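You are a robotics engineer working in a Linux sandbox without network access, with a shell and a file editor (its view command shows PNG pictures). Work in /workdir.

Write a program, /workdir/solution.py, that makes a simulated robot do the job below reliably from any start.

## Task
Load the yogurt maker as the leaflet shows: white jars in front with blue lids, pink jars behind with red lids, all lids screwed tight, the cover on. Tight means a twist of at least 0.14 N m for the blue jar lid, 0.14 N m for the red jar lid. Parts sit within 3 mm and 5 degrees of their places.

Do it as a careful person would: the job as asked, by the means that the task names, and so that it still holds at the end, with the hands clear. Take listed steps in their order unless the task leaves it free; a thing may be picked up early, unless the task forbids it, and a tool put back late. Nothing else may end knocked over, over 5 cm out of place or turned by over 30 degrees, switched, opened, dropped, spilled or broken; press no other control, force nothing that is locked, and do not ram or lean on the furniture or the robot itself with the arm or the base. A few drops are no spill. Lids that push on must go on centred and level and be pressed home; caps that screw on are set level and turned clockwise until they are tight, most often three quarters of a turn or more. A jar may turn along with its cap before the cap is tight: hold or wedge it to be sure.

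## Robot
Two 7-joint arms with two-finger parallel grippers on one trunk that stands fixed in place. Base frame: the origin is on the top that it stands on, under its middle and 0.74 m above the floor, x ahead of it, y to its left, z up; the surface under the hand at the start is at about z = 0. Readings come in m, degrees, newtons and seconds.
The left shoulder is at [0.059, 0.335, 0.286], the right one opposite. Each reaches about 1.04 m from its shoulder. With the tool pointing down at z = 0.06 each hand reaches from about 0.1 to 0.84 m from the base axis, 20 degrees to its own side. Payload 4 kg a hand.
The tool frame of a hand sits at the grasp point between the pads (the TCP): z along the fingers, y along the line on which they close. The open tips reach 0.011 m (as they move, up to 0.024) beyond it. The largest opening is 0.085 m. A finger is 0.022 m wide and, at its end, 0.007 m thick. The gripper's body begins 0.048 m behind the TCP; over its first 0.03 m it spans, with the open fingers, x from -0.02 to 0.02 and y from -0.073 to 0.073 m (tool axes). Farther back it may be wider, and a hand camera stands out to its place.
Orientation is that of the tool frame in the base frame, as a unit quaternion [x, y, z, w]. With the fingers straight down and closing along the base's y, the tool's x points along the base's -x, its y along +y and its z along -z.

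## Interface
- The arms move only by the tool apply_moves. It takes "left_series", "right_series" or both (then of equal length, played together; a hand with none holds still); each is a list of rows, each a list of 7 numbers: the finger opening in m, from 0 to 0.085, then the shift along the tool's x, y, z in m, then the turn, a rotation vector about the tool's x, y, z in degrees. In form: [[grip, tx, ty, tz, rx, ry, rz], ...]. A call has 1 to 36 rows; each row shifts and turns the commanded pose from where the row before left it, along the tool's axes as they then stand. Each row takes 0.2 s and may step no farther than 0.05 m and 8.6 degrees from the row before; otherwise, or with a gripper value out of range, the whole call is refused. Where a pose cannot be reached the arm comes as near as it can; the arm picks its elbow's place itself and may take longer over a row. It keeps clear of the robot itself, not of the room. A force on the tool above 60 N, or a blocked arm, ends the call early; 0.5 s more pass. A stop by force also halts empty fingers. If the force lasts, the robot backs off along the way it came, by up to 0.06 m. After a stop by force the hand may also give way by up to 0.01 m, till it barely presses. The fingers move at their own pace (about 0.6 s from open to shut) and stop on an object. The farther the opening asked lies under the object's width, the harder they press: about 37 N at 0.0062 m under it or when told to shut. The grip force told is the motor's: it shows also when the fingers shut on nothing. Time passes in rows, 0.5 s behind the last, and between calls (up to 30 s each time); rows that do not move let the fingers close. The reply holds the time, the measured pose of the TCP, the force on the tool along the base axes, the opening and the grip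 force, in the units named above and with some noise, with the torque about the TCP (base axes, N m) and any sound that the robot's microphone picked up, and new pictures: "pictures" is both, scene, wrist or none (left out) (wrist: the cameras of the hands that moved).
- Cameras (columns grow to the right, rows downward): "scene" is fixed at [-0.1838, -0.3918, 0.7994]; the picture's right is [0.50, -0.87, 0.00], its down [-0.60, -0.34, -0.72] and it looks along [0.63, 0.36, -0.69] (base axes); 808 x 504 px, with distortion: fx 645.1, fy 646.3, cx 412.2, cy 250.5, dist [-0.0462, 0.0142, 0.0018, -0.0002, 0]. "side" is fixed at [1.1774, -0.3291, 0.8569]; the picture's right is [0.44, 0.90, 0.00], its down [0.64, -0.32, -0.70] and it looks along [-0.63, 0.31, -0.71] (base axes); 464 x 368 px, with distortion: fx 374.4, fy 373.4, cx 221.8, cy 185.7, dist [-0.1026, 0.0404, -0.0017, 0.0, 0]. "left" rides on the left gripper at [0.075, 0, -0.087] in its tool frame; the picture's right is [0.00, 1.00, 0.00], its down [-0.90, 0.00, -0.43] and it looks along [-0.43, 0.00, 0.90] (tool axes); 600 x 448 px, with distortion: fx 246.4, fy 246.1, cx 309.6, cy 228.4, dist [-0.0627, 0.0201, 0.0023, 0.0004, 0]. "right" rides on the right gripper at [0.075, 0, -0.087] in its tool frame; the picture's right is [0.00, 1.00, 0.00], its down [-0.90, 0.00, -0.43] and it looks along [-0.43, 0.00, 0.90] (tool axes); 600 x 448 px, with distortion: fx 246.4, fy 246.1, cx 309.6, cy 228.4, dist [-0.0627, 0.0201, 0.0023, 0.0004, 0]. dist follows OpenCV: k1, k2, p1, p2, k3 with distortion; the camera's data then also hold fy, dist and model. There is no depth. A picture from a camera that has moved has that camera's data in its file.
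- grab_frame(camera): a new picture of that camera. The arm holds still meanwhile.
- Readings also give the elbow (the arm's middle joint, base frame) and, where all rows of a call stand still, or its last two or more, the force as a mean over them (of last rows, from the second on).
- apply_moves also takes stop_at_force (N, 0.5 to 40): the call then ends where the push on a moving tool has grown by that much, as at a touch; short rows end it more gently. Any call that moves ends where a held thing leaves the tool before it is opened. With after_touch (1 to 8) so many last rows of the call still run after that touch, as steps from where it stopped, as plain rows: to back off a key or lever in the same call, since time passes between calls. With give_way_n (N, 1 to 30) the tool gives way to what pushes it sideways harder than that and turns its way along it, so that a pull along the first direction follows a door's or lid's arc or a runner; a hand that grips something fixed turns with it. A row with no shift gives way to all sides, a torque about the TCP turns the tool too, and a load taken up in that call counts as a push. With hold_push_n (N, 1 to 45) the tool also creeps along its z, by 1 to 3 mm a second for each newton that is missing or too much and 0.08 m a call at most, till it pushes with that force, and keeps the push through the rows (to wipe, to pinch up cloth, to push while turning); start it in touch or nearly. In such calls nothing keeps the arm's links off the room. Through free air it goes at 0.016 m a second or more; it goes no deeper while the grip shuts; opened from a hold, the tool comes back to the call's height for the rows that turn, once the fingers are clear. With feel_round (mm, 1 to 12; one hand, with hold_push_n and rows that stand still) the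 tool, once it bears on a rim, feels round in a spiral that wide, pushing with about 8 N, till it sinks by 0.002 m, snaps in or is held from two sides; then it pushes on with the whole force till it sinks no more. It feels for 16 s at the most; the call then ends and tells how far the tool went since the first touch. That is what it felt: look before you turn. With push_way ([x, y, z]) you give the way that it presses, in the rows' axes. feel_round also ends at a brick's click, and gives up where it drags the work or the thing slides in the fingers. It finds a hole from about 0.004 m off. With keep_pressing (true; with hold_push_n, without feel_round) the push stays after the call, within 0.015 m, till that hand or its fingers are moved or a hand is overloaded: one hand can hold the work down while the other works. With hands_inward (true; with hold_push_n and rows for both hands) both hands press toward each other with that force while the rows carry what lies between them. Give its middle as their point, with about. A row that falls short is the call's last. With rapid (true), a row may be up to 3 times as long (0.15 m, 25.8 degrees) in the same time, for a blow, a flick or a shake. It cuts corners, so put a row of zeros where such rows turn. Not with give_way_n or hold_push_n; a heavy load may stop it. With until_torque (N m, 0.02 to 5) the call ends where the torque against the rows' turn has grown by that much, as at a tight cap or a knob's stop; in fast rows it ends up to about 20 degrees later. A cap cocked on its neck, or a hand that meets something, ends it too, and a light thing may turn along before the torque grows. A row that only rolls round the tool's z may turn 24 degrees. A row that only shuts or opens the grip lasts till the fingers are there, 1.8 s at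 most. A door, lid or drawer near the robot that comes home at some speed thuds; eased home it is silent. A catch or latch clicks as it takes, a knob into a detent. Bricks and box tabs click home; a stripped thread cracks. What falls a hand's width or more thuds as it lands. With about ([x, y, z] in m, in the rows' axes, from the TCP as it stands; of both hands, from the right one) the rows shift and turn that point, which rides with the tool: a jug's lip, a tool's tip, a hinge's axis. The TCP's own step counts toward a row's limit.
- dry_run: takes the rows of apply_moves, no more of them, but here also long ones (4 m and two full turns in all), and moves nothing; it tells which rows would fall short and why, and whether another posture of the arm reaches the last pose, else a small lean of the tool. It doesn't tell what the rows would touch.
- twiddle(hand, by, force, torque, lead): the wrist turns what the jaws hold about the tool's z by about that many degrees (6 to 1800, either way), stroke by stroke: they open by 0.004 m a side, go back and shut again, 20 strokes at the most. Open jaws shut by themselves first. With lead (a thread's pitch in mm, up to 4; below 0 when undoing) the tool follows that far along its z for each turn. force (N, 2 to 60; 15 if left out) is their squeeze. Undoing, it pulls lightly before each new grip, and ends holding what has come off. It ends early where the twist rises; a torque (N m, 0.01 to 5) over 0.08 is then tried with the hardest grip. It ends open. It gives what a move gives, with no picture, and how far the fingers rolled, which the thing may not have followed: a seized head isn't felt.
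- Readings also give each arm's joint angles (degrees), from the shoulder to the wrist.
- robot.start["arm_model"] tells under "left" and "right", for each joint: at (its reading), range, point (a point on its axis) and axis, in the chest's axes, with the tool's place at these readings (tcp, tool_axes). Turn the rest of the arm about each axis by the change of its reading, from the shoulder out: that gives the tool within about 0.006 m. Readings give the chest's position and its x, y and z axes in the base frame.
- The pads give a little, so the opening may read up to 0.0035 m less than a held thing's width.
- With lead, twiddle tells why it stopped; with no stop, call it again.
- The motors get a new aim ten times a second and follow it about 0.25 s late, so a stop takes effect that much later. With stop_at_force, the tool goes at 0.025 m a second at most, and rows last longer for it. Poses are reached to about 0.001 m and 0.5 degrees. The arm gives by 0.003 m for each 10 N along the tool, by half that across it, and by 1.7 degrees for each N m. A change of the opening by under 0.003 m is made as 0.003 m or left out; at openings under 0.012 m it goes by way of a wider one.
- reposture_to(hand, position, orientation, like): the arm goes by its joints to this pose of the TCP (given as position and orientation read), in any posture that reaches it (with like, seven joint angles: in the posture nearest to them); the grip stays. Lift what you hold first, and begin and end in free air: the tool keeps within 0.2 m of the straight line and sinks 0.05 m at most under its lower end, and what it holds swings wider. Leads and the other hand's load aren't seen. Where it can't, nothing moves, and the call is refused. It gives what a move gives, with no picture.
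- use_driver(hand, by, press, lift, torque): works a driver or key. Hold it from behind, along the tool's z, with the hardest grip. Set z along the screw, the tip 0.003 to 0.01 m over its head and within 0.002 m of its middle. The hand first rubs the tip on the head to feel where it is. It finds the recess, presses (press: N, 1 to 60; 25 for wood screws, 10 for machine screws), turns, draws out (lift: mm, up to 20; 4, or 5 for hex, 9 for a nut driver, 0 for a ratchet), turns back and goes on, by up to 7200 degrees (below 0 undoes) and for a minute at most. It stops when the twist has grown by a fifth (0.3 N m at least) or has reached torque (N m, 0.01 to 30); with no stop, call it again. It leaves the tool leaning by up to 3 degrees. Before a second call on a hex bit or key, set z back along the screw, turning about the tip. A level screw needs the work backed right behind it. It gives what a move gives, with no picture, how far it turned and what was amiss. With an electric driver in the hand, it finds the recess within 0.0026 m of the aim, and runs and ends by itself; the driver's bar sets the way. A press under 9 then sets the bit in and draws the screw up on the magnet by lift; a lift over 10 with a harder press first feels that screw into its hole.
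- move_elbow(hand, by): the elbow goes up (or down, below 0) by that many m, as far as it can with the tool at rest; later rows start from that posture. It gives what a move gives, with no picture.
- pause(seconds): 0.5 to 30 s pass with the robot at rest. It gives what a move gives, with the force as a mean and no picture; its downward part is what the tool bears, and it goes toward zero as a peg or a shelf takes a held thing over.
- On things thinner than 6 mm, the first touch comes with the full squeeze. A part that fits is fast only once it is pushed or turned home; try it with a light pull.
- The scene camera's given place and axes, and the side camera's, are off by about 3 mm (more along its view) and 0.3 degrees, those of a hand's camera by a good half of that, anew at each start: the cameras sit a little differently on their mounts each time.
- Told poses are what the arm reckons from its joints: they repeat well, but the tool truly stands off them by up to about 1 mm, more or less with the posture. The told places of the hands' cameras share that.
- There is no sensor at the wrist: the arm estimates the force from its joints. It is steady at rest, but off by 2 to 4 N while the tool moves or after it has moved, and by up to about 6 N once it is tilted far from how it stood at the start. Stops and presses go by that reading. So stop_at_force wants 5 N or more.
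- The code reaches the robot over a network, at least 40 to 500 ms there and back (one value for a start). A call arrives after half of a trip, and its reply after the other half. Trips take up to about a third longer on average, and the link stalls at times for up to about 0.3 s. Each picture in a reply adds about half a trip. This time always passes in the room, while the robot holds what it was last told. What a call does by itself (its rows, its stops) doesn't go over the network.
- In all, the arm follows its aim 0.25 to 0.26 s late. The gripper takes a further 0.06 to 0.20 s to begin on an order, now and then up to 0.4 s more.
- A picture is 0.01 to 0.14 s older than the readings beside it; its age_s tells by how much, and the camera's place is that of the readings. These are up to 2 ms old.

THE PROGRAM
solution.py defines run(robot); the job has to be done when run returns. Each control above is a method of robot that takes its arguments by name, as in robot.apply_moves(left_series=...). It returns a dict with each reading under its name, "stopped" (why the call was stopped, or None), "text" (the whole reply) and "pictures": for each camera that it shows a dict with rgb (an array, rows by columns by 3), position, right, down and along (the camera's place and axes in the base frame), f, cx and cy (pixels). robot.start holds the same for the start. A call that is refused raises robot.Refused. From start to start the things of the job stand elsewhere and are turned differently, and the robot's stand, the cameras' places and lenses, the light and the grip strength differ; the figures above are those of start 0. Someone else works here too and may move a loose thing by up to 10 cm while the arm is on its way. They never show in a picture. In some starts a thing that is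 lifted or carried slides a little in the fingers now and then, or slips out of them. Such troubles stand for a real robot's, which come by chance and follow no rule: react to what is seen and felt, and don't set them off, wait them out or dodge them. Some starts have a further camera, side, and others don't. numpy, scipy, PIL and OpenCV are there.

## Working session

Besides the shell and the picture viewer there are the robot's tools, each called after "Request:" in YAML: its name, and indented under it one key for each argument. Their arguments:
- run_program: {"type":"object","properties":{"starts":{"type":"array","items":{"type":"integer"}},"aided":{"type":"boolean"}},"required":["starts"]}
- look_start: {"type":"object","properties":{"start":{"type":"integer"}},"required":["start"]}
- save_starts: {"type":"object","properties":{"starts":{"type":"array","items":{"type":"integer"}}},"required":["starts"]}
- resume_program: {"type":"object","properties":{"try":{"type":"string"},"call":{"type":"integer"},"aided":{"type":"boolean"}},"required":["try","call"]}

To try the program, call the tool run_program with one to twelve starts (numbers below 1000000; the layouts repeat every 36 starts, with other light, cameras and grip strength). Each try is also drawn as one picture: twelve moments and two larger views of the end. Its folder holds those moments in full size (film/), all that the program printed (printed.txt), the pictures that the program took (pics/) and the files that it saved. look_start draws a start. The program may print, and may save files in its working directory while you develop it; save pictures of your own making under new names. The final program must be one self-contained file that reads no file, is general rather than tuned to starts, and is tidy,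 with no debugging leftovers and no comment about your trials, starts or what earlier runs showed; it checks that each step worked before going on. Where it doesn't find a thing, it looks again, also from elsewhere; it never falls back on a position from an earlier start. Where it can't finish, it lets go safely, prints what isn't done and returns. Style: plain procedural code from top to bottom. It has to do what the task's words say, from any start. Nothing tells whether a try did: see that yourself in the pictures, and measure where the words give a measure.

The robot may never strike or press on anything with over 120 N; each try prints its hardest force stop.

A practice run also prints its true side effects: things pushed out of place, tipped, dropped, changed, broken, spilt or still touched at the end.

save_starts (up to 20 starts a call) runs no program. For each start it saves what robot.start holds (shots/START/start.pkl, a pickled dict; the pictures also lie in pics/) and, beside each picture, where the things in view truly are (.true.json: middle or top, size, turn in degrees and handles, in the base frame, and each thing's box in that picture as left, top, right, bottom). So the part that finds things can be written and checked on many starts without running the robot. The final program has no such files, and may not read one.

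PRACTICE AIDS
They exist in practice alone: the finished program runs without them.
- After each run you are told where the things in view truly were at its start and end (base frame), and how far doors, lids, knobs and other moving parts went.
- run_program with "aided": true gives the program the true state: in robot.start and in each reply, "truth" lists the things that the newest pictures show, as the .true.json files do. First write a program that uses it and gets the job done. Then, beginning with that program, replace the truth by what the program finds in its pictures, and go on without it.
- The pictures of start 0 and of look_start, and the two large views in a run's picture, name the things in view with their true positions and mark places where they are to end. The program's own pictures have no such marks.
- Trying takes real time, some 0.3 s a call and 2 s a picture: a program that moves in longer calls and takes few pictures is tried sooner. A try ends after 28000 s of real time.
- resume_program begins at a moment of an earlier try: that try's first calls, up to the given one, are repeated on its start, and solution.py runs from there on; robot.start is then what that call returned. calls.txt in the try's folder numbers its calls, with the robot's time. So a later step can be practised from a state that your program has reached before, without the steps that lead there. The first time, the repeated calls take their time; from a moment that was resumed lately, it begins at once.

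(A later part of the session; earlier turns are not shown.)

```bash
cd /workdir && ls -la . src dev && cat src/a_head.py && cat src/b_motion.py
```

```text
.:
total 60
drwxr-xr-x  8 agent agent  4096 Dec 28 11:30 .
drwxr-xr-x 22 root  root   4096 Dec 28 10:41 ..
drwxr-xr-x  2 agent agent  4096 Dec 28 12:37 dev
drwxr-xr-x  2 agent agent  4096 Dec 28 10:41 pics
drwxr-xr-x 33 agent agent  4096 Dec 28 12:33 runs
drwxr-xr-x 62 agent agent  4096 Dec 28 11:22 shots
-rw-r--r--  1 agent agent 25370 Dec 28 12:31 solution.py
drwxr-xr-x  2 agent agent  4096 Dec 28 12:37 src
drwxr-xr-x  3 agent agent  4096 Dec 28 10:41 start0

dev:
total 25808
drwxr-xr-x 2 agent agent    4096 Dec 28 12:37 .
drwxr-xr-x 8 agent agent    4096 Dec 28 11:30 ..
-rw-r--r-- 1 agent agent 2681318 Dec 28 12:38 a.png
-rw-r--r-- 1 agent agent 6358053 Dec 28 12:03 b.png
-rwxr-xr-x 1 agent agent     259 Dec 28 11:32 build.sh
-rw-r--r-- 1 agent agent    1160 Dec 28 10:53 cam.py
-rw-r--r-- 1 agent agent    1262 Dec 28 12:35 data.py
-rw-r--r-- 1 agent agent    1139 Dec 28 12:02 drift.py
-rw-r--r-- 1 agent agent 1625449 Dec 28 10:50 leaf.png
-rw-r--r-- 1 agent agent    2559 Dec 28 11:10 lib0.py
-rw-r--r-- 1 agent agent 3876239 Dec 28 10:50 m0.png
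-rw-r--r-- 1 agent agent 3925628 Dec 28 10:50 m1.png
-rw-r--r-- 1 agent agent 3928088 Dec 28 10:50 m2.png
-rw-r--r-- 1 agent agent 3890583 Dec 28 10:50 m3.png
-rw-r--r-- 1 agent agent    4598 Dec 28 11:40 mock.py
-rw-r--r-- 1 agent agent     861 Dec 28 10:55 mont.py
-rw-r--r-- 1 agent agent    1157 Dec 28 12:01 showlog.py
-rw-r--r-- 1 agent agent   33410 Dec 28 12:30 sol_tmp.py
-rw-r--r-- 1 agent agent     972 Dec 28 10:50 survey.py
-rw-r--r-- 1 agent agent    2078 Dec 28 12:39 t1.py
-rw-r--r-- 1 agent agent    1556 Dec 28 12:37 t2.py
-rw-r--r-- 1 agent agent     864 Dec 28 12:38 t3.py
-rw-r--r-- 1 agent agent    2329 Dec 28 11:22 t4.py
-rw-r--r-- 1 agent agent     779 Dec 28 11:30 t5.py
-rw-r--r-- 1 agent agent    1087 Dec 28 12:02 threads.py
-rw-r--r-- 1 agent agent    1068 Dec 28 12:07 twist.py
-rw-r--r-- 1 agent agent     860 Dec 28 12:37 vis.py
-rw-r--r-- 1 agent agent    2311 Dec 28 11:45 why.txt
-rw-r--r-- 1 agent agent    1553 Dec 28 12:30 why8.py

src:
total 68
drwxr-xr-x 2 agent agent  4096 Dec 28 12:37 .
drwxr-xr-x 8 agent agent  4096 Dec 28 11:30 ..
-rw-r--r-- 1 agent agent  2359 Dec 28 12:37 a_head.py
-rw-r--r-- 1 agent agent 17765 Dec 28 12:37 b_motion.py
-rw-r--r-- 1 agent agent 11615 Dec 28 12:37 c_see.py
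-rw-r--r-- 1 agent agent  3839 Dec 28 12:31 c_truth.py
-rw-r--r-- 1 agent agent 10478 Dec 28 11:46 d_job.py
-rw-r--r-- 1 agent agent  1412 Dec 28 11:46 log.py
-rw-r--r-- 1 agent agent   498 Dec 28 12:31 probe1.py
"""Load the yogurt maker in the leaflet's order.

Pink jars go into the back row and get red lids, white jars go into the front row and get
blue lids, and the cover goes on last. Everything is found with the hand cameras.

A pose is [x, y, z, heading, pitch]: the TCP's place, the direction in which the hand's
camera stands out, and how far the fingers lean from straight down toward that direction.
Lengths are in metres and angles in degrees.
"""
import cv2
import numpy as np
from scipy.spatial.transform import Rotation

HANDS = ("left", "right")
OTHER = {"left": "right", "right": "left"}

# The parts. A thing's place is the middle of its foot.
BASE_HALF = np.array([0.131, 0.093])
DECK_Z, RIM_Z, RIM_WIDTH = 0.048, 0.054, 0.006
WELLS = np.array([[x, y] for y in (-0.038, 0.038) for x in (-0.076, 0.0, 0.076)])
FRONT_ROW, BACK_ROW = (0, 1, 2), (3, 4, 5)
WELL_RADIUS, WELL_FLOOR_Z = 0.0305, 0.018
COVER_HALF, COVER_HEIGHT = np.array([0.1225, 0.0845]), 0.056
HANDLE_HALF, HANDLE_TOP = np.array([0.030, 0.006]), 0.078
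LEAFLET_LENGTH, LEAFLET_DEPTH, LEAFLET_HEIGHT = 0.42, 0.193, 0.265
YOGURT_RADIUS, YOGURT_Z = 0.024, (0.004, 0.047)
LID_LOOSE_Z, LID_TIGHT_Z = 0.0775, 0.072

# How each part is held: its width and height, the opening on the way down and for letting
# go, the opening that squeezes it, and the height of the fingertips over its foot.
GRIPS = {
    "jar": dict(width=0.054, height=0.066, open=0.076, free=0.063, shut=0.044, tips=0.040),
    "lid": dict(width=0.055, height=0.014, open=0.074, free=0.064, shut=0.046, tips=0.003),
    "cover": dict(width=0.012, height=0.078, open=0.044, free=0.030, shut=0.0, tips=0.060),
}
PITCHES = (0, 15, 30, 45, 55, -15, -30)
CARRY_Z = 0.104
PARK = {"left": np.array([0.40, 0.31, 0.50, -4.0, 25.0]),
        "right": np.array([0.37, -0.48, 0.50, -25.0, 25.0])}
SURVEY = {"left": [[0.30, 0.08, 0.40, -45.0, 0.0], [0.48, 0.08, 0.40, -25.0, 35.0]],
          "right": [[0.32, -0.25, 0.40, 10.0, 0.0], [0.45, -0.35, 0.40, -15.0, 35.0]]}

# The colours of the parts, and the stretch of the top that is searched for them.
COLOURS = ("red", "blue", "pink", "white", "clear", "dark")
CELL = 0.003
GRID = np.mgrid[-0.1:1.15:CELL, -0.8:0.55:CELL]

# What the program knows as it goes: the robot, its last reading, the things, what is held.
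S = {}


class Trouble(Exception):
    """A step can't be finished."""


# ---------------------------------------------------------------- geometry

def spin(degrees, axis="z"):
    """Rotation matrices about one of the axes."""
    vector = np.multiply.outer(degrees, np.eye(3)["xyz".index(axis)])
    return Rotation.from_rotvec(vector, degrees=True).as_matrix()


def wrap(degrees, period=360.0):
    return (degrees + period / 2) % period - period / 2


def orientation(poses):
    return spin(poses[..., 3]) @ spin(-poses[..., 4], "y") @ np.diag([1.0, -1.0, -1.0])


def heading_of(axes):
    return np.degrees(np.arctan2(axes[..., 0, 1], -axes[..., 1, 1]))


def at_height(poses, z):
    moved = np.array(poses, float)
    moved[..., 2] = z
    return moved


def to_world(thing, points):
    return thing["place"] + np.asarray(points) @ spin(thing["yaw"]).T


def shape_of(thing):
    return thing["kind"].split()[-1]


def well_place(well, z):
    return to_world(S["base"], [*WELLS[well], z])


def in_well(well):
    return [thing for thing in S["things"] if well is not None and thing["well"] == well]


def tool_frame(hand):
    reading = S["reading"]
    return (np.array(reading[hand + "_position"]),
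            Rotation.from_quat(reading[hand + "_orientation"]).as_matrix())


def pose_now(hand):
    position, axes = tool_frame(hand)
    return np.r_[position, heading_of(axes), np.degrees(np.arctan2(axes[2, 0], -axes[2, 2]))]


def joints_now(hand):
    return np.array(S["reading"][hand + "_joint angles"], float)


def tip_reach(opening):
    """How far the fingertips stand beyond the TCP."""
    return np.interp(opening, [0.012, 0.03, 0.055, 0.07, 0.085],
                     [0.0248, 0.0239, 0.0206, 0.0168, 0.0114])


# ---------------------------------------------------------------- the arms

def read_arm(start, hand):
    """The arm's model in the base frame; its points end with the TCP."""
    model, chest = start["arm_model"][hand], np.array(start["chest axes"])
    axes = np.array(model["axis"]) @ chest
    axes /= np.linalg.norm(axes, axis=1, keepdims=True)
    points = np.array(model["point"] + [model["tcp"]]) @ chest + start["chest position"]
    return dict(at=np.array(model["at"]), range=np.array(model["range"]), axes=axes,
                cross=np.cross(np.eye(3), axes[:, None]), points=points,
                tool=(np.array(model["tool_axes"]) @ chest).T, shoulder=points[1],
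                links=np.linalg.norm(np.diff(points[1::2], axis=0), axis=1))


def forward(hand, joints):
    """The joints' points with the TCP, the joints' axes, and the tool's axes."""
    arm = S["arms"][hand]
    angles = np.radians(joints - arm["at"])[..., None, None]
    steps = (np.eye(3) + np.sin(angles) * arm["cross"]
             + (1 - np.cos(angles)) * (arm["cross"] @ arm["cross"]))
    turn = np.broadcast_to(np.eye(3), joints.shape[:-1] + (3, 3))
    points, axes = [turn @ arm["points"][0]], []
    for i in range(7):
        axes.append(turn @ arm["axes"][i])
        turn = turn @ steps[..., i, :, :]
        points.append(points[-1] + turn @ (arm["points"][i + 1] - arm["points"][i]))
    return np.stack(points, -2), np.stack(axes, -2), turn @ arm["tool"]


def wrist_offset(hand, poses):
    """The wrist's place as seen from the shoulder."""
    arm = S["arms"][hand]
    return poses[..., :3] - arm["links"][2] * orientation(poses)[..., 2] - arm["shoulder"]


def elbow_up(hand, poses):
    """Joint angles that reach the poses with the elbow straight up."""
    upper, fore, _ = S["arms"][hand]["links"]
    x, y, z = np.moveaxis(wrist_offset(hand, poses), -1, 0)
    span = np.sqrt(x * x + y * y + z * z)
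    bend = np.arccos(np.clip((span ** 2 - upper ** 2 - fore ** 2) / (2 * upper * fore), -1, 1))
    lean = np.arccos(z / span) - np.arctan2(fore * np.sin(bend), upper + fore * np.cos(bend))
    swing, lean, bend = np.degrees([np.arctan2(y, x), lean, bend])
    _, axes, tool = forward(hand, np.zeros(7))
    forearm = spin(swing) @ spin(lean + bend, "y")
    rest = np.swapaxes(forearm, -1, -2) @ orientation(poses) @ tool.T
    side = np.where(rest[..., 0, 2] < 0, -1, 1)
    wrist = np.degrees([np.arctan2(side * rest[..., 1, 2], side * rest[..., 0, 2]),
                        side * np.arccos(np.clip(rest[..., 2, 2], -1, 1)),
                        np.arctan2(side * rest[..., 2, 1], -side * rest[..., 2, 0])])
    senses = np.sign(axes[:, 1] + axes[:, 2])
    return np.stack([swing, lean, 0 * swing, bend, *wrist], -1) * senses


def track(hand, joints, poses):
    """The joint angles with which the arm will follow the poses."""
    followed = []
    for position, wanted in zip(poses[:, :3], orientation(poses)):
        for _ in range(2):
            points, axes, tool = forward(hand, joints)
            error = np.r_[position - points[-1], np.cross(tool.T, wanted.T).sum(0) / 2]
            rates = np.hstack([np.cross(axes, points[-1] - points[:-1]), axes])
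            step = rates @ np.linalg.solve(rates.T @ rates + 1e-5 * np.eye(6), error)
            joints = joints + np.degrees(step)
        followed.append(joints)
    return np.array(followed)


def joint_room(hand, joints):
    """Degrees left to the nearest limit; a stretched elbow counts as one."""
    low, high = S["arms"][hand]["range"].T
    room = np.minimum(joints - low, high - joints).min(-1)
    return np.minimum(room, joints[..., 3] - 8)


# ---------------------------------------------------------------- keeping clear

def hand_boxes(opening):
    """Boxes (low and high corner, tool frame) round the fingers, the body and the camera."""
    tip, inner = tip_reach(opening), opening / 2
    finger = np.array([
        [[-0.011, inner, tip - 0.006], [0.011, inner + 0.007, tip]],
        [[-0.0135, inner, tip - 0.038], [0.0135, inner + 0.014, tip - 0.006]],
        [[-0.02, inner, -0.088], [0.02, min(inner + 0.036, 0.075), tip - 0.038]]])
    body = [[[-0.02, -0.06, -0.095], [0.02, 0.06, -0.048]],
            [[-0.058, -0.02, -0.125], [-0.03, 0.02, -0.083]],
            [[0.062, -0.015, -0.118], [0.10, 0.015, -0.083]],
            [[0.04, -0.047, -0.175], [0.075, 0.047, -0.14]]]
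    return np.concatenate([finger, finger * [1, -1, 1], body])


def box_edges(low, high, spacing):
    """Points along the edges of a box."""
    counts = np.ceil(np.abs(np.subtract(high, low)) / spacing).astype(int) + 1
    shares = np.stack(np.meshgrid(*[np.linspace(0, 1, n) for n in counts]), -1).reshape(-1, 3)
    return low + shares[(shares % 1 == 0).sum(1) >= 2] * np.subtract(high, low)


def circle(radius, z, count):
    angles = np.linspace(0, 2 * np.pi, count, endpoint=False)
    return np.c_[radius * np.cos(angles), radius * np.sin(angles), np.full(count, z)]


def body_points(shape):
    """Points round the foot and the top of a jar, a lid or the cover."""
    if shape == "cover":
        return box_edges(np.r_[-COVER_HALF, 0], np.r_[COVER_HALF, COVER_HEIGHT], 0.025)
    grip = GRIPS[shape]
    return np.vstack([circle(grip["width"] / 2, z, 16) for z in (0, grip["height"])])


def load_points(hand):
    """Points round what the hand holds, in the tool frame, allowing for it to slide down."""
    held = S["held"]
    if held is None or held["hand"] != hand:
        return np.zeros((0, 3))
    points = body_points(shape_of(held["thing"]))
    points[points[:, 2] == 0, 2] = -0.01
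    return held["offset"] + points @ held["axes"].T


def prism(middle, half, radius=0.0, axes=np.eye(3), margin=0.0):
    """An obstacle: a box whose cross-section is grown by a radius."""
    return np.r_[middle, half, radius, margin, axes.ravel()]


def rod(start, end, radius, margin=0.015):
    along = np.subtract(end, start)
    axes = Rotation.align_vectors([along], [[0, 0, 1]])[0].as_matrix()
    half = [0, 0, np.linalg.norm(along) / 2 + radius]
    return prism(start + along / 2, half, radius, axes, margin)


def thing_prisms(thing):
    shape, axes = shape_of(thing), spin(thing["yaw"])
    if shape == "leaflet":
        slope = spin(-np.degrees(np.arctan2(LEAFLET_DEPTH, LEAFLET_HEIGHT)), "x")
        sheet = [LEAFLET_LENGTH / 2, 0, np.hypot(LEAFLET_DEPTH, LEAFLET_HEIGHT) / 2]
        return [prism(to_world(thing, [0, 0, LEAFLET_HEIGHT / 2]), sheet, 0, axes @ slope, 0.02)]
    if shape == "base":
        return [prism(thing["place"], [*BASE_HALF, RIM_Z], 0, axes)]
    if shape == "cover":
        return [prism(to_world(thing, [0, 0, top / 2]), [*half, top / 2], 0, axes)
                for half, top in ((COVER_HALF, COVER_HEIGHT), (HANDLE_HALF, HANDLE_TOP))]
    half = [0, 0, GRIPS[shape]["height"] / 2]
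    return [prism(thing["place"] + half, half, GRIPS[shape]["width"] / 2)]


def obstacles(hand, skip=(), ahead=False):
    """The camera mast, the arms' columns, the other arm, and the things that aren't skipped.

    In planning ahead, the other arm counts as parked and gets a wider berth.
    """
    found = [prism([0, 0, 0], [0, 0, 0.09], 0.052, margin=0.01),
             prism([-0.02, 0, 0.1], [0.095, 0.028, 0.01], margin=0.01),
             rod([-0.005, 0, 0.11], [-0.19, 0, 0.85], 0.02)]
    found += [prism(arm["shoulder"] * [1, 1, 0], [0, 0, 0.33], 0.05, margin=0.015)
              for arm in S["arms"].values()]
    other = OTHER[hand]
    points, _, tool = forward(other, elbow_up(other, PARK[other]) if ahead else joints_now(other))
    berth = 0.03 if ahead else 0.012
    found += [rod(points[1], points[3], 0.06, berth), rod(points[3], points[5], 0.055, berth),
              rod(points[5], points[7] - 0.1 * tool[:, 2], 0.05, berth),
              prism(points[7] + tool @ [0.02, 0, -0.075], [0.08, 0.075, 0.1], 0, tool, berth)]
    held = [S["held"]["thing"]] if S["held"] else []
    for thing in S["things"]:
        if not any(thing is skipped for skipped in [*skip, *held]):
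            found += thing_prisms(thing)
    return np.array(found)


def gaps(hand, joints, poses, opening, prisms, loaded=True):
    """For each pose and obstacle, its distance from the arm, the hand and the hand's load."""
    local = [box_edges(low, high, 0.016) for low, high in hand_boxes(opening)]
    local = np.vstack(local + [load_points(hand)] * loaded)
    axes = orientation(poses)
    points = poses[:, None, :3] + local @ np.swapaxes(axes, 1, 2)
    chain = forward(hand, joints)[0]
    shoulder, elbow, wrist = chain[:, 1], chain[:, 3], chain[:, 5]
    links = [np.linspace(shoulder, elbow, 9, axis=1)[:, 4:], np.linspace(elbow, wrist, 7, axis=1),
             np.linspace(wrist, poses[:, :3] - 0.14 * axes[..., 2], 5, axis=1)]
    radii = np.r_[np.zeros(len(local)), [0.06] * 6, [0.052] * 7, [0.046] * 4]
    points = np.concatenate([points] + links, 1)
    distances = []
    for row in prisms:
        beyond = np.maximum(np.abs((points - row[:3]) @ row[8:].reshape(3, 3)) - row[3:6], 0)
        sideways = np.maximum(np.hypot(beyond[..., 0], beyond[..., 1]) - row[6], 0)
        distances.append((np.hypot(sideways, beyond[..., 2]) - radii).min(1) - row[7])
    return np.array(distances).T


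def pose_costs(hand, poses, opening, prisms):
    """How awkward each pose is: near a limit or near a thing. Infinite where it can't be taken."""
    joints = elbow_up(hand, poses)
    room = joint_room(hand, joints)
    costs = np.full(len(poses), np.inf)
    able = np.flatnonzero(room > 4)
    if len(able):
        joints = joints[able]
        near = gaps(hand, joints, poses[able], opening, prisms, loaded=False)
        sideways = np.sin(np.radians(joints[:, 4:6])).prod(1)
        costs[able] = (4 * np.exp(-np.maximum(near, 0) / 0.005).sum(1)
                       + 4 * np.exp(-room[able] / 8) + (joints[:, 6] / 140) ** 2
                       + 4 * sideways ** 2 + np.where(near.min(1) < 0.002, np.inf, 0))
    return costs


# ---------------------------------------------------------------- moving

def note(reading):
    """Keep the newest reading, and let a held thing go along with its hand."""
    S["reading"] = reading
    if S["held"]:
        held = S["held"]
        position, axes = tool_frame(held["hand"])
        turned = axes @ held["axes"]
        held["thing"]["place"] = position + axes @ held["offset"]
        held["thing"]["yaw"] = np.degrees(np.arctan2(turned[1, 0], turned[0, 0]))
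    return reading


def play(hand, rows, **options):
    """Run rows of shifts and turns. Tells whether they ran to their end."""
    rows = [[S["opening"][hand], *map(float, row)] for row in rows]
    S["lag"][hand] = np.zeros(6)
    for first in range(0, len(rows), 36):
        series = {hand + "_series": rows[first:first + 36]}
        if note(S["robot"].apply_moves(**series, **options))["stopped"]:
            return False
    return True


def rows_through(hand, poses):
    """The rows that lead from where the tool stands through the poses."""
    position, axes = tool_frame(hand)
    positions = np.vstack([position, poses[:, :3]])
    frames = np.concatenate([[axes], orientation(poses)])
    back = np.swapaxes(frames[:-1], 1, 2)
    shifts = (back @ np.diff(positions, axis=0)[..., None])[..., 0]
    return np.hstack([shifts, Rotation.from_matrix(back @ frames[1:]).as_rotvec(degrees=True)])


def follow(hand, poses, **options):
    """Move through the poses. Rows count from the arm's last aim, which the tool lags behind."""
    rows = rows_through(hand, poses)
    rows[0] -= S["lag"][hand]
    done = play(hand, rows, **options)
    lag = rows_through(hand, poses[-1:])[0]
    if done and np.linalg.norm(lag[:3]) < 0.002 and np.linalg.norm(lag[3:]) < 1:
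        S["lag"][hand] = 0.7 * lag
    return done


def spaced(poses, step):
    """The same way in steps that fit a row, without its first pose."""
    moves = np.diff(poses, axis=0)
    lengths = np.maximum(np.linalg.norm(moves[:, :3], axis=1) / step,
                         np.hypot(moves[:, 3], moves[:, 4]) / 7.5)
    along = np.r_[0, np.cumsum(lengths + 1e-9)]
    marks = np.linspace(0, along[-1], int(np.ceil(along[-1])) + 1)[1:]
    return np.stack([np.interp(marks, along, column) for column in poses.T], 1)


def straight(hand, goal, step=0.03, **options):
    """A short move in a straight line."""
    start, goal = pose_now(hand), np.array(goal, float)
    goal[3] = start[3] + wrap(goal[3] - start[3])
    return follow(hand, spaced(np.array([start, goal]), step), **options)


def rise_to(hand, z):
    """Go straight up. Fingers that spring back from a push end a call early, so try again."""
    for _ in range(6):
        if straight(hand, at_height(pose_now(hand), z), 0.02):
            return
    raise Trouble(f"the {hand} hand is stuck")


def set_opening(hand, opening):
    """Move the fingers and give the width that they come to."""
    if opening != S["opening"][hand]:
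        S["opening"][hand] = opening
        play(hand, np.zeros((2, 6)))
    return S["reading"][hand + "_grip_width"]


def way_is_clear(hand, poses):
    """Whether the arm can follow the poses, coming no nearer to anything than it may."""
    reach = S["arms"][hand]["links"][:2].sum() - 0.003
    if np.linalg.norm(wrist_offset(hand, poses), axis=1).max() > reach:
        return False
    followed = np.vstack([joints_now(hand), track(hand, joints_now(hand), poses)])
    room = joint_room(hand, followed)
    if room.min() < min(3, room[0] - 0.5) or abs(followed[-1, 4]) > 100:
        return False
    if S["leaflet"]:
        # The wall is behind the leaflet: the elbow keeps in front of it, or near its shoulder.
        chain = forward(hand, followed)[0] - S["leaflet"]["place"]
        shoulder, elbow = (chain[:, [1, 3]] @ spin(S["leaflet"]["yaw"])[:, 1]).T
        if elbow.max() > max(0, shoulder[0] + 0.055, elbow[0] + 0.01):
            return False
    near = gaps(hand, followed, np.vstack([pose_now(hand), poses]), S["opening"][hand],
                obstacles(hand))
    ends = np.minimum(near[0], np.maximum(near[-1], 0.003))
    return bool((near >= np.minimum(0.004, ends - 0.002)).all())


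def ways(hand, goal):
    """Ways to a pose, the plainest first: round the shoulder or straight, flat or arched."""
    start, goal = pose_now(hand), np.array(goal, float)
    shares = np.linspace(0, 1, 41)
    postures = np.linspace(joints_now(hand), elbow_up(hand, goal), len(shares))
    headings = np.unwrap(heading_of(forward(hand, postures)[2]), period=360)
    unwound = start[3] + headings[-1] - headings[0]
    goal[3] = unwound + wrap(goal[3] - unwound)
    line = np.linspace(start, goal, len(shares))
    wrist = wrist_offset(hand, line) @ [1, 1j, 0]
    bow = wrist[0] * (wrist[-1] / wrist[0]) ** shares - wrist
    arch = np.minimum(1, 5 * np.minimum(shares, 1 - shares))
    for rise in (0.0, 0.03, 0.08, 0.16, 0.25):
        for curve in (1.0, 0.0, 2.5, -2.0):
            way = line.copy()
            way[:, :3] += np.c_[curve * bow.real, curve * bow.imag, rise * arch]
            yield spaced(way, 0.03 if S["held"] else 0.04)


def raise_elbow(hand, slack):
    """Bring the elbow back up where it has swung off by more than the slack; the tool stays."""
    postures = np.array([joints_now(hand), elbow_up(hand, pose_now(hand))])
    hinges = forward(hand, postures)[1][:, 3]
    if hinges[0] @ hinges[1] < np.cos(np.radians(slack)):
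        note(S["robot"].move_elbow(hand=hand, by=0.4))
        S["lag"][hand] = np.zeros(6)


def travel(hand, goal):
    """Go to a pose through free air. Tells whether the hand got there."""
    for slack in (14, 4):
        raise_elbow(hand, slack)
        way = next((way for way in ways(hand, goal) if way_is_clear(hand, way)), None)
        if way is not None:
            return follow(hand, way) and np.linalg.norm(pose_now(hand)[:3] - goal[:3]) < 0.015
    return False


def park(hand):
    if np.linalg.norm(pose_now(hand)[:3] - PARK[hand][:3]) > 0.03 and not travel(hand, PARK[hand]):
        raise Trouble(f"the {hand} arm finds no way to its resting place")
```

```bash
cd /workdir && cat src/c_see.py && cat src/c_truth.py
```

```text
# ---------------------------------------------------------------- pictures

def ramp(values, zero, one):
    return np.clip((values - zero) / (one - zero), 0, 1)


def colour_maps(rgb):
    """For each of COLOURS, how well each pixel matches it, and a tone that steps at its edges.

    Colours are judged against the green top, which takes out the light and the colour cast.
    """
    red, green, blue = cv2.split(np.log(cv2.GaussianBlur(np.float32(rgb), (0, 0), 0.7) + 4))
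    warm, cool = red - green, blue - green
    top = (warm < 0) & (cool < -0.12) & (green > np.log(50))
    warm, cool, light = (plane - (np.median(plane[top]) if top.mean() > 0.02 else usual)
                         for plane, usual in ((warm, -0.1), (cool, -0.26), (green, 4.9)))
    not_wood = ramp(cool, -0.1, -0.02)
    matches = [ramp(warm, 0.55, 0.85) * not_wood,
               ramp(cool - warm, 0.25, 0.45),
               ramp(warm, 0.2, 0.3) * ramp(warm, 0.75, 0.55) * ramp(cool, 0, 0.08),
               ramp(warm, 0.05, 0.1) * ramp(warm, 0.3, 0.22) * ramp(light, -0.4, -0.1) * not_wood,
               ramp(cool - warm, 0.05, 0.12),
               ramp(light, 0.35, 0.1)]
    tones = [warm / 3, (cool - warm) / 2, warm, warm + light / 3, cool, -np.exp(light) / 4]
    return np.float32(matches), np.float32(tones)


def project(view, points):
    x, y, depth = np.moveaxis((points - view["position"]) @ view["axes"], -1, 0)
    x, y = (np.clip(value / np.maximum(depth, 1e-4), -2.5, 2.5) for value in (x, y))
    k1, k2, p1, p2, k3 = view["dist"]
    r2 = x * x + y * y
    scale = 1 + r2 * (k1 + r2 * (k2 + r2 * k3))
    return np.float32(np.stack([
        view["cx"] + view["f"] * (x * scale + 2 * p1 * x * y + p2 * (r2 + 2 * x * x)),
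        view["cy"] + view["fy"] * (y * scale + 2 * p2 * x * y + p1 * (r2 + 2 * y * y))], -1))


def sample(plane, pixels):
    return cv2.remap(plane, pixels, None, cv2.INTER_LINEAR)


def blank_out(mask, view, points):
    """Clear the mask where a convex body, given by its points, covers the picture."""
    hull = cv2.convexHull(np.int32(project(view, points)))
    cv2.fillConvexPoly(mask, hull, 0)
    cv2.polylines(mask, [hull], True, 0, 5)


def mount(view):
    """Put the camera where it was told to be, corrected by what is known of its mount."""
    told, error = view["told"], S["mount"][view["hand"]]
    axes = np.transpose([told["right"], told["down"], told["along"]])
    view["position"] = told["position"] + axes @ error[:3]
    view["axes"] = axes @ Rotation.from_rotvec(error[3:]).as_matrix()


def make_view(hand, picture):
    """A hand camera's picture with its colour maps and a mask of what the hand leaves free."""
    view = dict(picture, told=picture, hand=hand)
    view["matches"], view["tones"] = colour_maps(picture["rgb"])
    mount(view)
    view["free"] = np.pad(np.ones(np.subtract(view["rgb"].shape[:2], 8), np.float32), 4)
    position, axes = tool_frame(hand)
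    for low, high in hand_boxes(S["reading"][hand + "_grip_width"])[:7]:
        blank_out(view["free"], view, position + box_edges(low, high, 0.01) @ axes.T)
    return view


def look(hand):
    return make_view(hand, S["robot"].grab_frame(camera=hand)["pictures"][hand])


# ---------------------------------------------------------------- outlines

def edge_rows(points, outward, low, high, colour):
    """Rows of an outline: a point, its outward way, the foot and top of its wall, its colour."""
    rest = np.tile([low, high, COLOURS.index(colour)], (len(points), 1))
    return np.c_[points, np.broadcast_to(outward, np.shape(points)), rest]


def round_outline(radius, low, high, colour, middle=(0, 0)):
    outward = circle(1, 0, 40)[:, :2]
    return edge_rows(middle + radius * outward, outward, low, high, colour)


def box_outline(half, low, high, colour, count, sense=1):
    """The sides of a rectangle, with the colour inside it or, with sense -1, outside."""
    rows = []
    for outward in np.array([[1, 0], [0, 1], [-1, 0], [0, -1]]):
        along = np.abs(outward[::-1]) * half
        shares = np.linspace(-0.9, 0.9, max(4, int(count * along.sum() / half.max())))
        points = outward * half + np.outer(shares, along)
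        rows.append(edge_rows(points, sense * outward, low, high, colour))
    return np.vstack(rows)


def outline(kind):
    """The edges by which a kind of thing is found."""
    colour = kind.split()[0]
    if kind.endswith("lid"):
        return round_outline(GRIPS["lid"]["width"] / 2, 0, GRIPS["lid"]["height"], colour)
    if kind.endswith("jar"):
        return round_outline(YOGURT_RADIUS, *YOGURT_Z, colour)
    if kind == "cover":
        return np.vstack([box_outline(HANDLE_HALF, COVER_HEIGHT, HANDLE_TOP, "blue", 14),
                          box_outline(COVER_HALF, 0, COVER_HEIGHT, "clear", 14)])
    if kind == "base":
        wells = [round_outline(WELL_RADIUS, DECK_Z, DECK_Z, "dark", middle)[::2]
                 for well, middle in enumerate(WELLS) if not in_well(well)]
        return np.vstack([box_outline(BASE_HALF, DECK_Z, RIM_Z, "blue", 30), *wells,
                          box_outline(BASE_HALF - RIM_WIDTH, DECK_Z, RIM_Z, "dark", 30, -1)])
    rows, ends = [], LEAFLET_LENGTH / 2 * np.array([-1, 1])
    for share in (0, 0.25, 0.5, 0.75, 1):
        y, z = LEAFLET_DEPTH * (share - 0.5), LEAFLET_HEIGHT * share
        if share in (0, 1):
            points, outward = np.c_[np.linspace(*ends, 14)[1:-1], [y] * 12], [0, 4 * share - 2]
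        else:
            points, outward = np.c_[np.repeat(ends, 4), [y] * 8], np.repeat([[-2, 0], [2, 0]], 4, 0)
        rows.append(edge_rows(points, outward, z, z, "white"))
    return np.vstack(rows)


def free_mask(view, thing):
    """Where neither the hand nor another jar or lid comes near the thing in the picture."""
    mask = view["free"].copy()
    for other in S["things"]:
        beneath = thing["well"] is not None and other["well"] == thing["well"]
        if other is not thing and shape_of(other) in ("jar", "lid") and not beneath:
            blank_out(mask, view, to_world(other, body_points(shape_of(other))))
    return mask


def find_edges(view, mask, thing, reach):
    """Seek the edge across each free point of the thing's outline.

    Gives the points, how many pixels each edge moves as its point is shifted, and how many
    pixels away the edges were found (nan where there is none).
    """
    rows = outline(thing["kind"])
    points = to_world(thing, rows[:, :3] * [1, 1, 0])
    outward = (rows[:, 2:5] * [1, 1, 0]) @ spin(thing["yaw"]).T
    away = ((points - view["position"]) * outward).sum(1)
    points[:, 2] += np.where(away > 0, rows[:, 5], rows[:, 4])
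    pixels = project(view, points)
    along, across = (project(view, points + 0.001 * way) - pixels
                     for way in (np.cross(outward, [0, 0, 1]), outward))
    normals = along[:, ::-1] * [1, -1] / (np.linalg.norm(along, axis=1, keepdims=True) + 1e-9)
    scale = 1000 * (normals * across).sum(1)
    normals, scale = normals * np.sign(scale)[:, None], np.abs(scale)
    rates = outward * scale[:, None]
    rates[:, 2] = scale * away / (view["position"][2] - points[:, 2])

    steps = np.arange(-60, 61) / 2
    lines = np.float32(pixels[:, None] + steps[:, None] * normals[:, None])
    tones = np.array([sample(tone, lines) for tone in view["tones"]])
    tones = tones[rows[:, 6].astype(int), np.arange(len(rows))]
    free = cv2.erode(sample(mask, lines), np.ones((1, 7))) > 0.9
    drops = np.roll(tones, 3, 1) - np.roll(tones, -3, 1)
    near = free & (np.abs(steps) <= np.clip(reach * scale, 2.5, 27)[:, None])
    best = np.where(near, drops, -1).argmax(1)
    before, peak, after = np.take_along_axis(drops, best[:, None] + [-1, 0, 1], 1).T
    misses = steps[best] + (after - before) / (4 * np.maximum(2 * peak - before - after, 1e-6))
    misses[(peak < 0.05) | (peak < before) | (peak < after)] = np.nan
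    seen = free[:, steps == 0].ravel()
    return points[seen], rates[seen], misses[seen]


def robust_step(rates, misses, doubts):
    """The change that explains most of the misses; doubts tell how large its parts may be."""
    found = np.isfinite(misses)
    rates, misses = rates[found] * doubts, misses[found]
    step = np.zeros(len(doubts))
    for spread in (16, 8, 4, 2, 1.2, 0.8, 0.8):
        weighted = rates.T / (1 + ((misses - rates @ step) / spread) ** 2) ** 2
        step = np.linalg.solve(weighted @ rates + np.eye(len(doubts)), weighted @ misses)
    return step * doubts


def fit(views, thing, doubt_z=0.0, calibrate=False):
    """Move the thing a little, till its outline lies on the edges in the views.

    With calibrate, the camera's mount is corrected along with it. Gives the share of the free
    outline that lies on an edge, which is 0 if too little of it is free.
    """
    masks = [free_mask(view, thing) for view in views]
    doubts = np.r_[0.004, 0.004, doubt_z, 0.03 * (shape_of(thing) in ("base", "cover")),
                   calibrate * np.repeat([0.002, 0.003], 3)]
    for reach in (0.01, 0.005, 0.003, 0.002):
        all_rates, misses = [], []
        for view, mask in zip(views, masks):
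            points, rates, missed = find_edges(view, mask, thing, reach)
            all_rates.append(np.c_[rates, np.cross(points - thing["place"], rates)[:, 2],
                                   -rates @ view["axes"],
                                   -np.cross(points - view["position"], rates) @ view["axes"]])
            misses.append(missed)
        misses = np.concatenate(misses)
        step = robust_step(np.vstack(all_rates), misses, doubts)
        thing["place"] = thing["place"] + step[:3]
        thing["yaw"] += np.degrees(step[3])
        S["mount"][views[0]["hand"]] += step[4:]
        for view in views:
            mount(view)
    return np.mean(np.abs(misses) < 1.5) if len(misses) >= 14 else 0.0


# ---------------------------------------------------------------- searching the top

def layer(views, colour, z):
    """A map of how well the plane at this height matches the colour; close views count most."""
    points = np.dstack([*GRID, np.full(GRID[0].shape, z)])
    total, weight = 0, 0.05
    for view in views:
        pixels = project(view, points)
        distance = np.linalg.norm(points - view["position"], axis=2)
        seen = sample(view["free"], pixels) * (view["position"][2] - z) / distance ** 3
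        total, weight = total + seen * sample(view["matches"][colour], pixels), weight + seen
    return np.float32(total / weight)


def votes(views, kind):
    """Maps of how well the outline fits at each place, and of the yaw at which it fits best."""
    rows = outline(kind)
    if kind == "base":
        rows = rows[rows[:, 6] == COLOURS.index("blue")]
    layers = {key: layer(views, int(key[1]), key[0]) for key in set(map(tuple, rows[:, 5:]))}
    yaws = np.arange(0, {"base": 180, "cover": 180, "leaflet": 360}.get(kind, 1), 3)
    size = int(np.linalg.norm(rows[:, :2], axis=1).max() / CELL) + 6
    scores = np.zeros((len(yaws), *GRID[0].shape), np.float32)
    for score, turn in zip(scores, spin(yaws)[:, :2, :2]):
        for key, plane in layers.items():
            own = rows[(rows[:, 5:] == key).all(1)]
            kernel = np.zeros((2 * size + 1, 2 * size + 1), np.float32)
            for out, sign in ((-0.003, 1), (0.007, -1)):
                cells = (own[:, :2] + out * own[:, 2:4]) @ turn.T / CELL + size
                np.add.at(kernel, tuple(np.rint(cells).astype(int).T), sign / len(rows))
            score += cv2.filter2D(plane, -1, kernel, borderType=cv2.BORDER_CONSTANT)
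    return scores.max(0), yaws[scores.argmax(0)]
# ---------------------------------------------------------------- truth stand-in (development only)
KINDS = {"yogurt maker base": "base", "white yogurt jar": "white jar", "pink yogurt jar": "pink jar",
         "blue jar lid": "blue lid", "red jar lid": "red lid", "clear cover": "cover",
         "yogurt maker leaflet": "leaflet"}


def take_truth(reading, first=False):
    seen = [dict(kind=KINDS[t["name"]], place=np.r_[t["centre"][:2], t["foot_top_z"][0]], yaw=t["yaw"], well=None, tilt=t["tilt"])
            for t in reading["truth"] if t["name"] in KINDS]
    if first:
        S["things"] = seen
        S["base"] = next(t for t in seen if t["kind"] == "base")
        return
    pairs = sorted((np.linalg.norm(a["place"] - b["place"]), i, j) for i, a in enumerate(S["things"])
                   for j, b in enumerate(seen) if a["kind"] == b["kind"])
    ui, uj = set(), set()
    for d, i, j in pairs:
        if i in ui or j in uj or d > 0.2:
            continue
        ui.add(i); uj.add(j)
        a, b = S["things"][i], seen[j]
        if d > 0.003 or b["tilt"] > 1:
            print("      truth:", a["kind"], np.round(a["place"], 4), "->", np.round(b["place"], 4), "tilt", b["tilt"], "t", reading.get("time"))
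        a["place"], a["yaw"], a["tilt"] = b["place"], b["yaw"], b["tilt"]
        if S["held"] and S["held"]["thing"] is a:
            position, axes = tool_frame(S["held"]["hand"])
            S["held"]["offset"] = axes.T @ (a["place"] - position)
            S["held"]["axes"] = axes.T @ spin(a["yaw"])


def survey():
    for hand in HANDS:
        pose = pose_now(hand)
        if pose[2] < 0.33:
            pose[:2] += 0.08 * (S["arms"][hand]["shoulder"][:2] - pose[:2])
            straight(hand, at_height(pose, 0.33))
    S["things"] = [dict(kind="slab", place=np.zeros(3), yaw=0, well=None)][:0]
    first = S["robot"].start
    for hand in ("right", "left"):
        for pose in SURVEY[hand] + [PARK[hand]]:
            if travel(hand, np.array(pose)):
                S["robot"].grab_frame(camera=hand)
            else:
                print("no way to survey", hand, pose)
    take_truth(first, True)
    S["leaflet"] = next(t for t in S["things"] if t["kind"] == "leaflet")
    for hand in ("left", "right"):
        use_hand(hand)
        shoulder = S["arms"][hand]["shoulder"]
        x, y, _ = S["base"]["place"] - shoulder
        swing = np.degrees(np.arctan2(y, x))
        spot = shoulder + spin(swing) @ [min(np.hypot(x, y), 0.62), 0, 0]
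        for turn, z in ((-100, 0.25), (0, 0.19), (100, 0.25)):
            if travel(hand, np.r_[spot[:2], z, swing + turn, 0]):
                look(hand)
            else:
                print("no way to calib", hand, turn)
    side = np.sign((S["base"]["place"] - S["leaflet"]["place"]) @ spin(S["base"]["yaw"])[:, 1])
    wall = to_world(S["base"], [0, side * BASE_HALF[1], 0.025])
    poses, extra = [], []
    for turn in (0, 20, -20, 40, -40):
        for back, up in ((0.2, 0.2), (0.15, 0.22)):
            for pitch in (15, 0):
                heading = S["base"]["yaw"] + side * 90 + turn
                eye = wall + spin(heading) @ [back, 0, up]
                pose = np.r_[eye, heading, pitch]
                pose[:3] -= orientation(pose) @ [0.075, 0, -0.087]
                poses.append(pose); extra.append(abs(turn) / 20 + (back < 0.2) + (pitch == 0) * 0.5)
    poses = np.array(poses)
    costs = [pose_costs(hand, poses, 0.085, obstacles(hand, ahead=True)) + extra for hand in HANDS]
    h, k = np.unravel_index(np.argmin(costs), (2, len(poses)))
    use_hand(HANDS[h])
    print("front look", HANDS[h], k, "%.1f" % np.min(costs))
    if travel(HANDS[h], poses[k]):
        look(HANDS[h])
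    else:
        print("no way to front")


def look(hand):
    reading = S["robot"].grab_frame(camera=hand)
    take_truth(reading)
```

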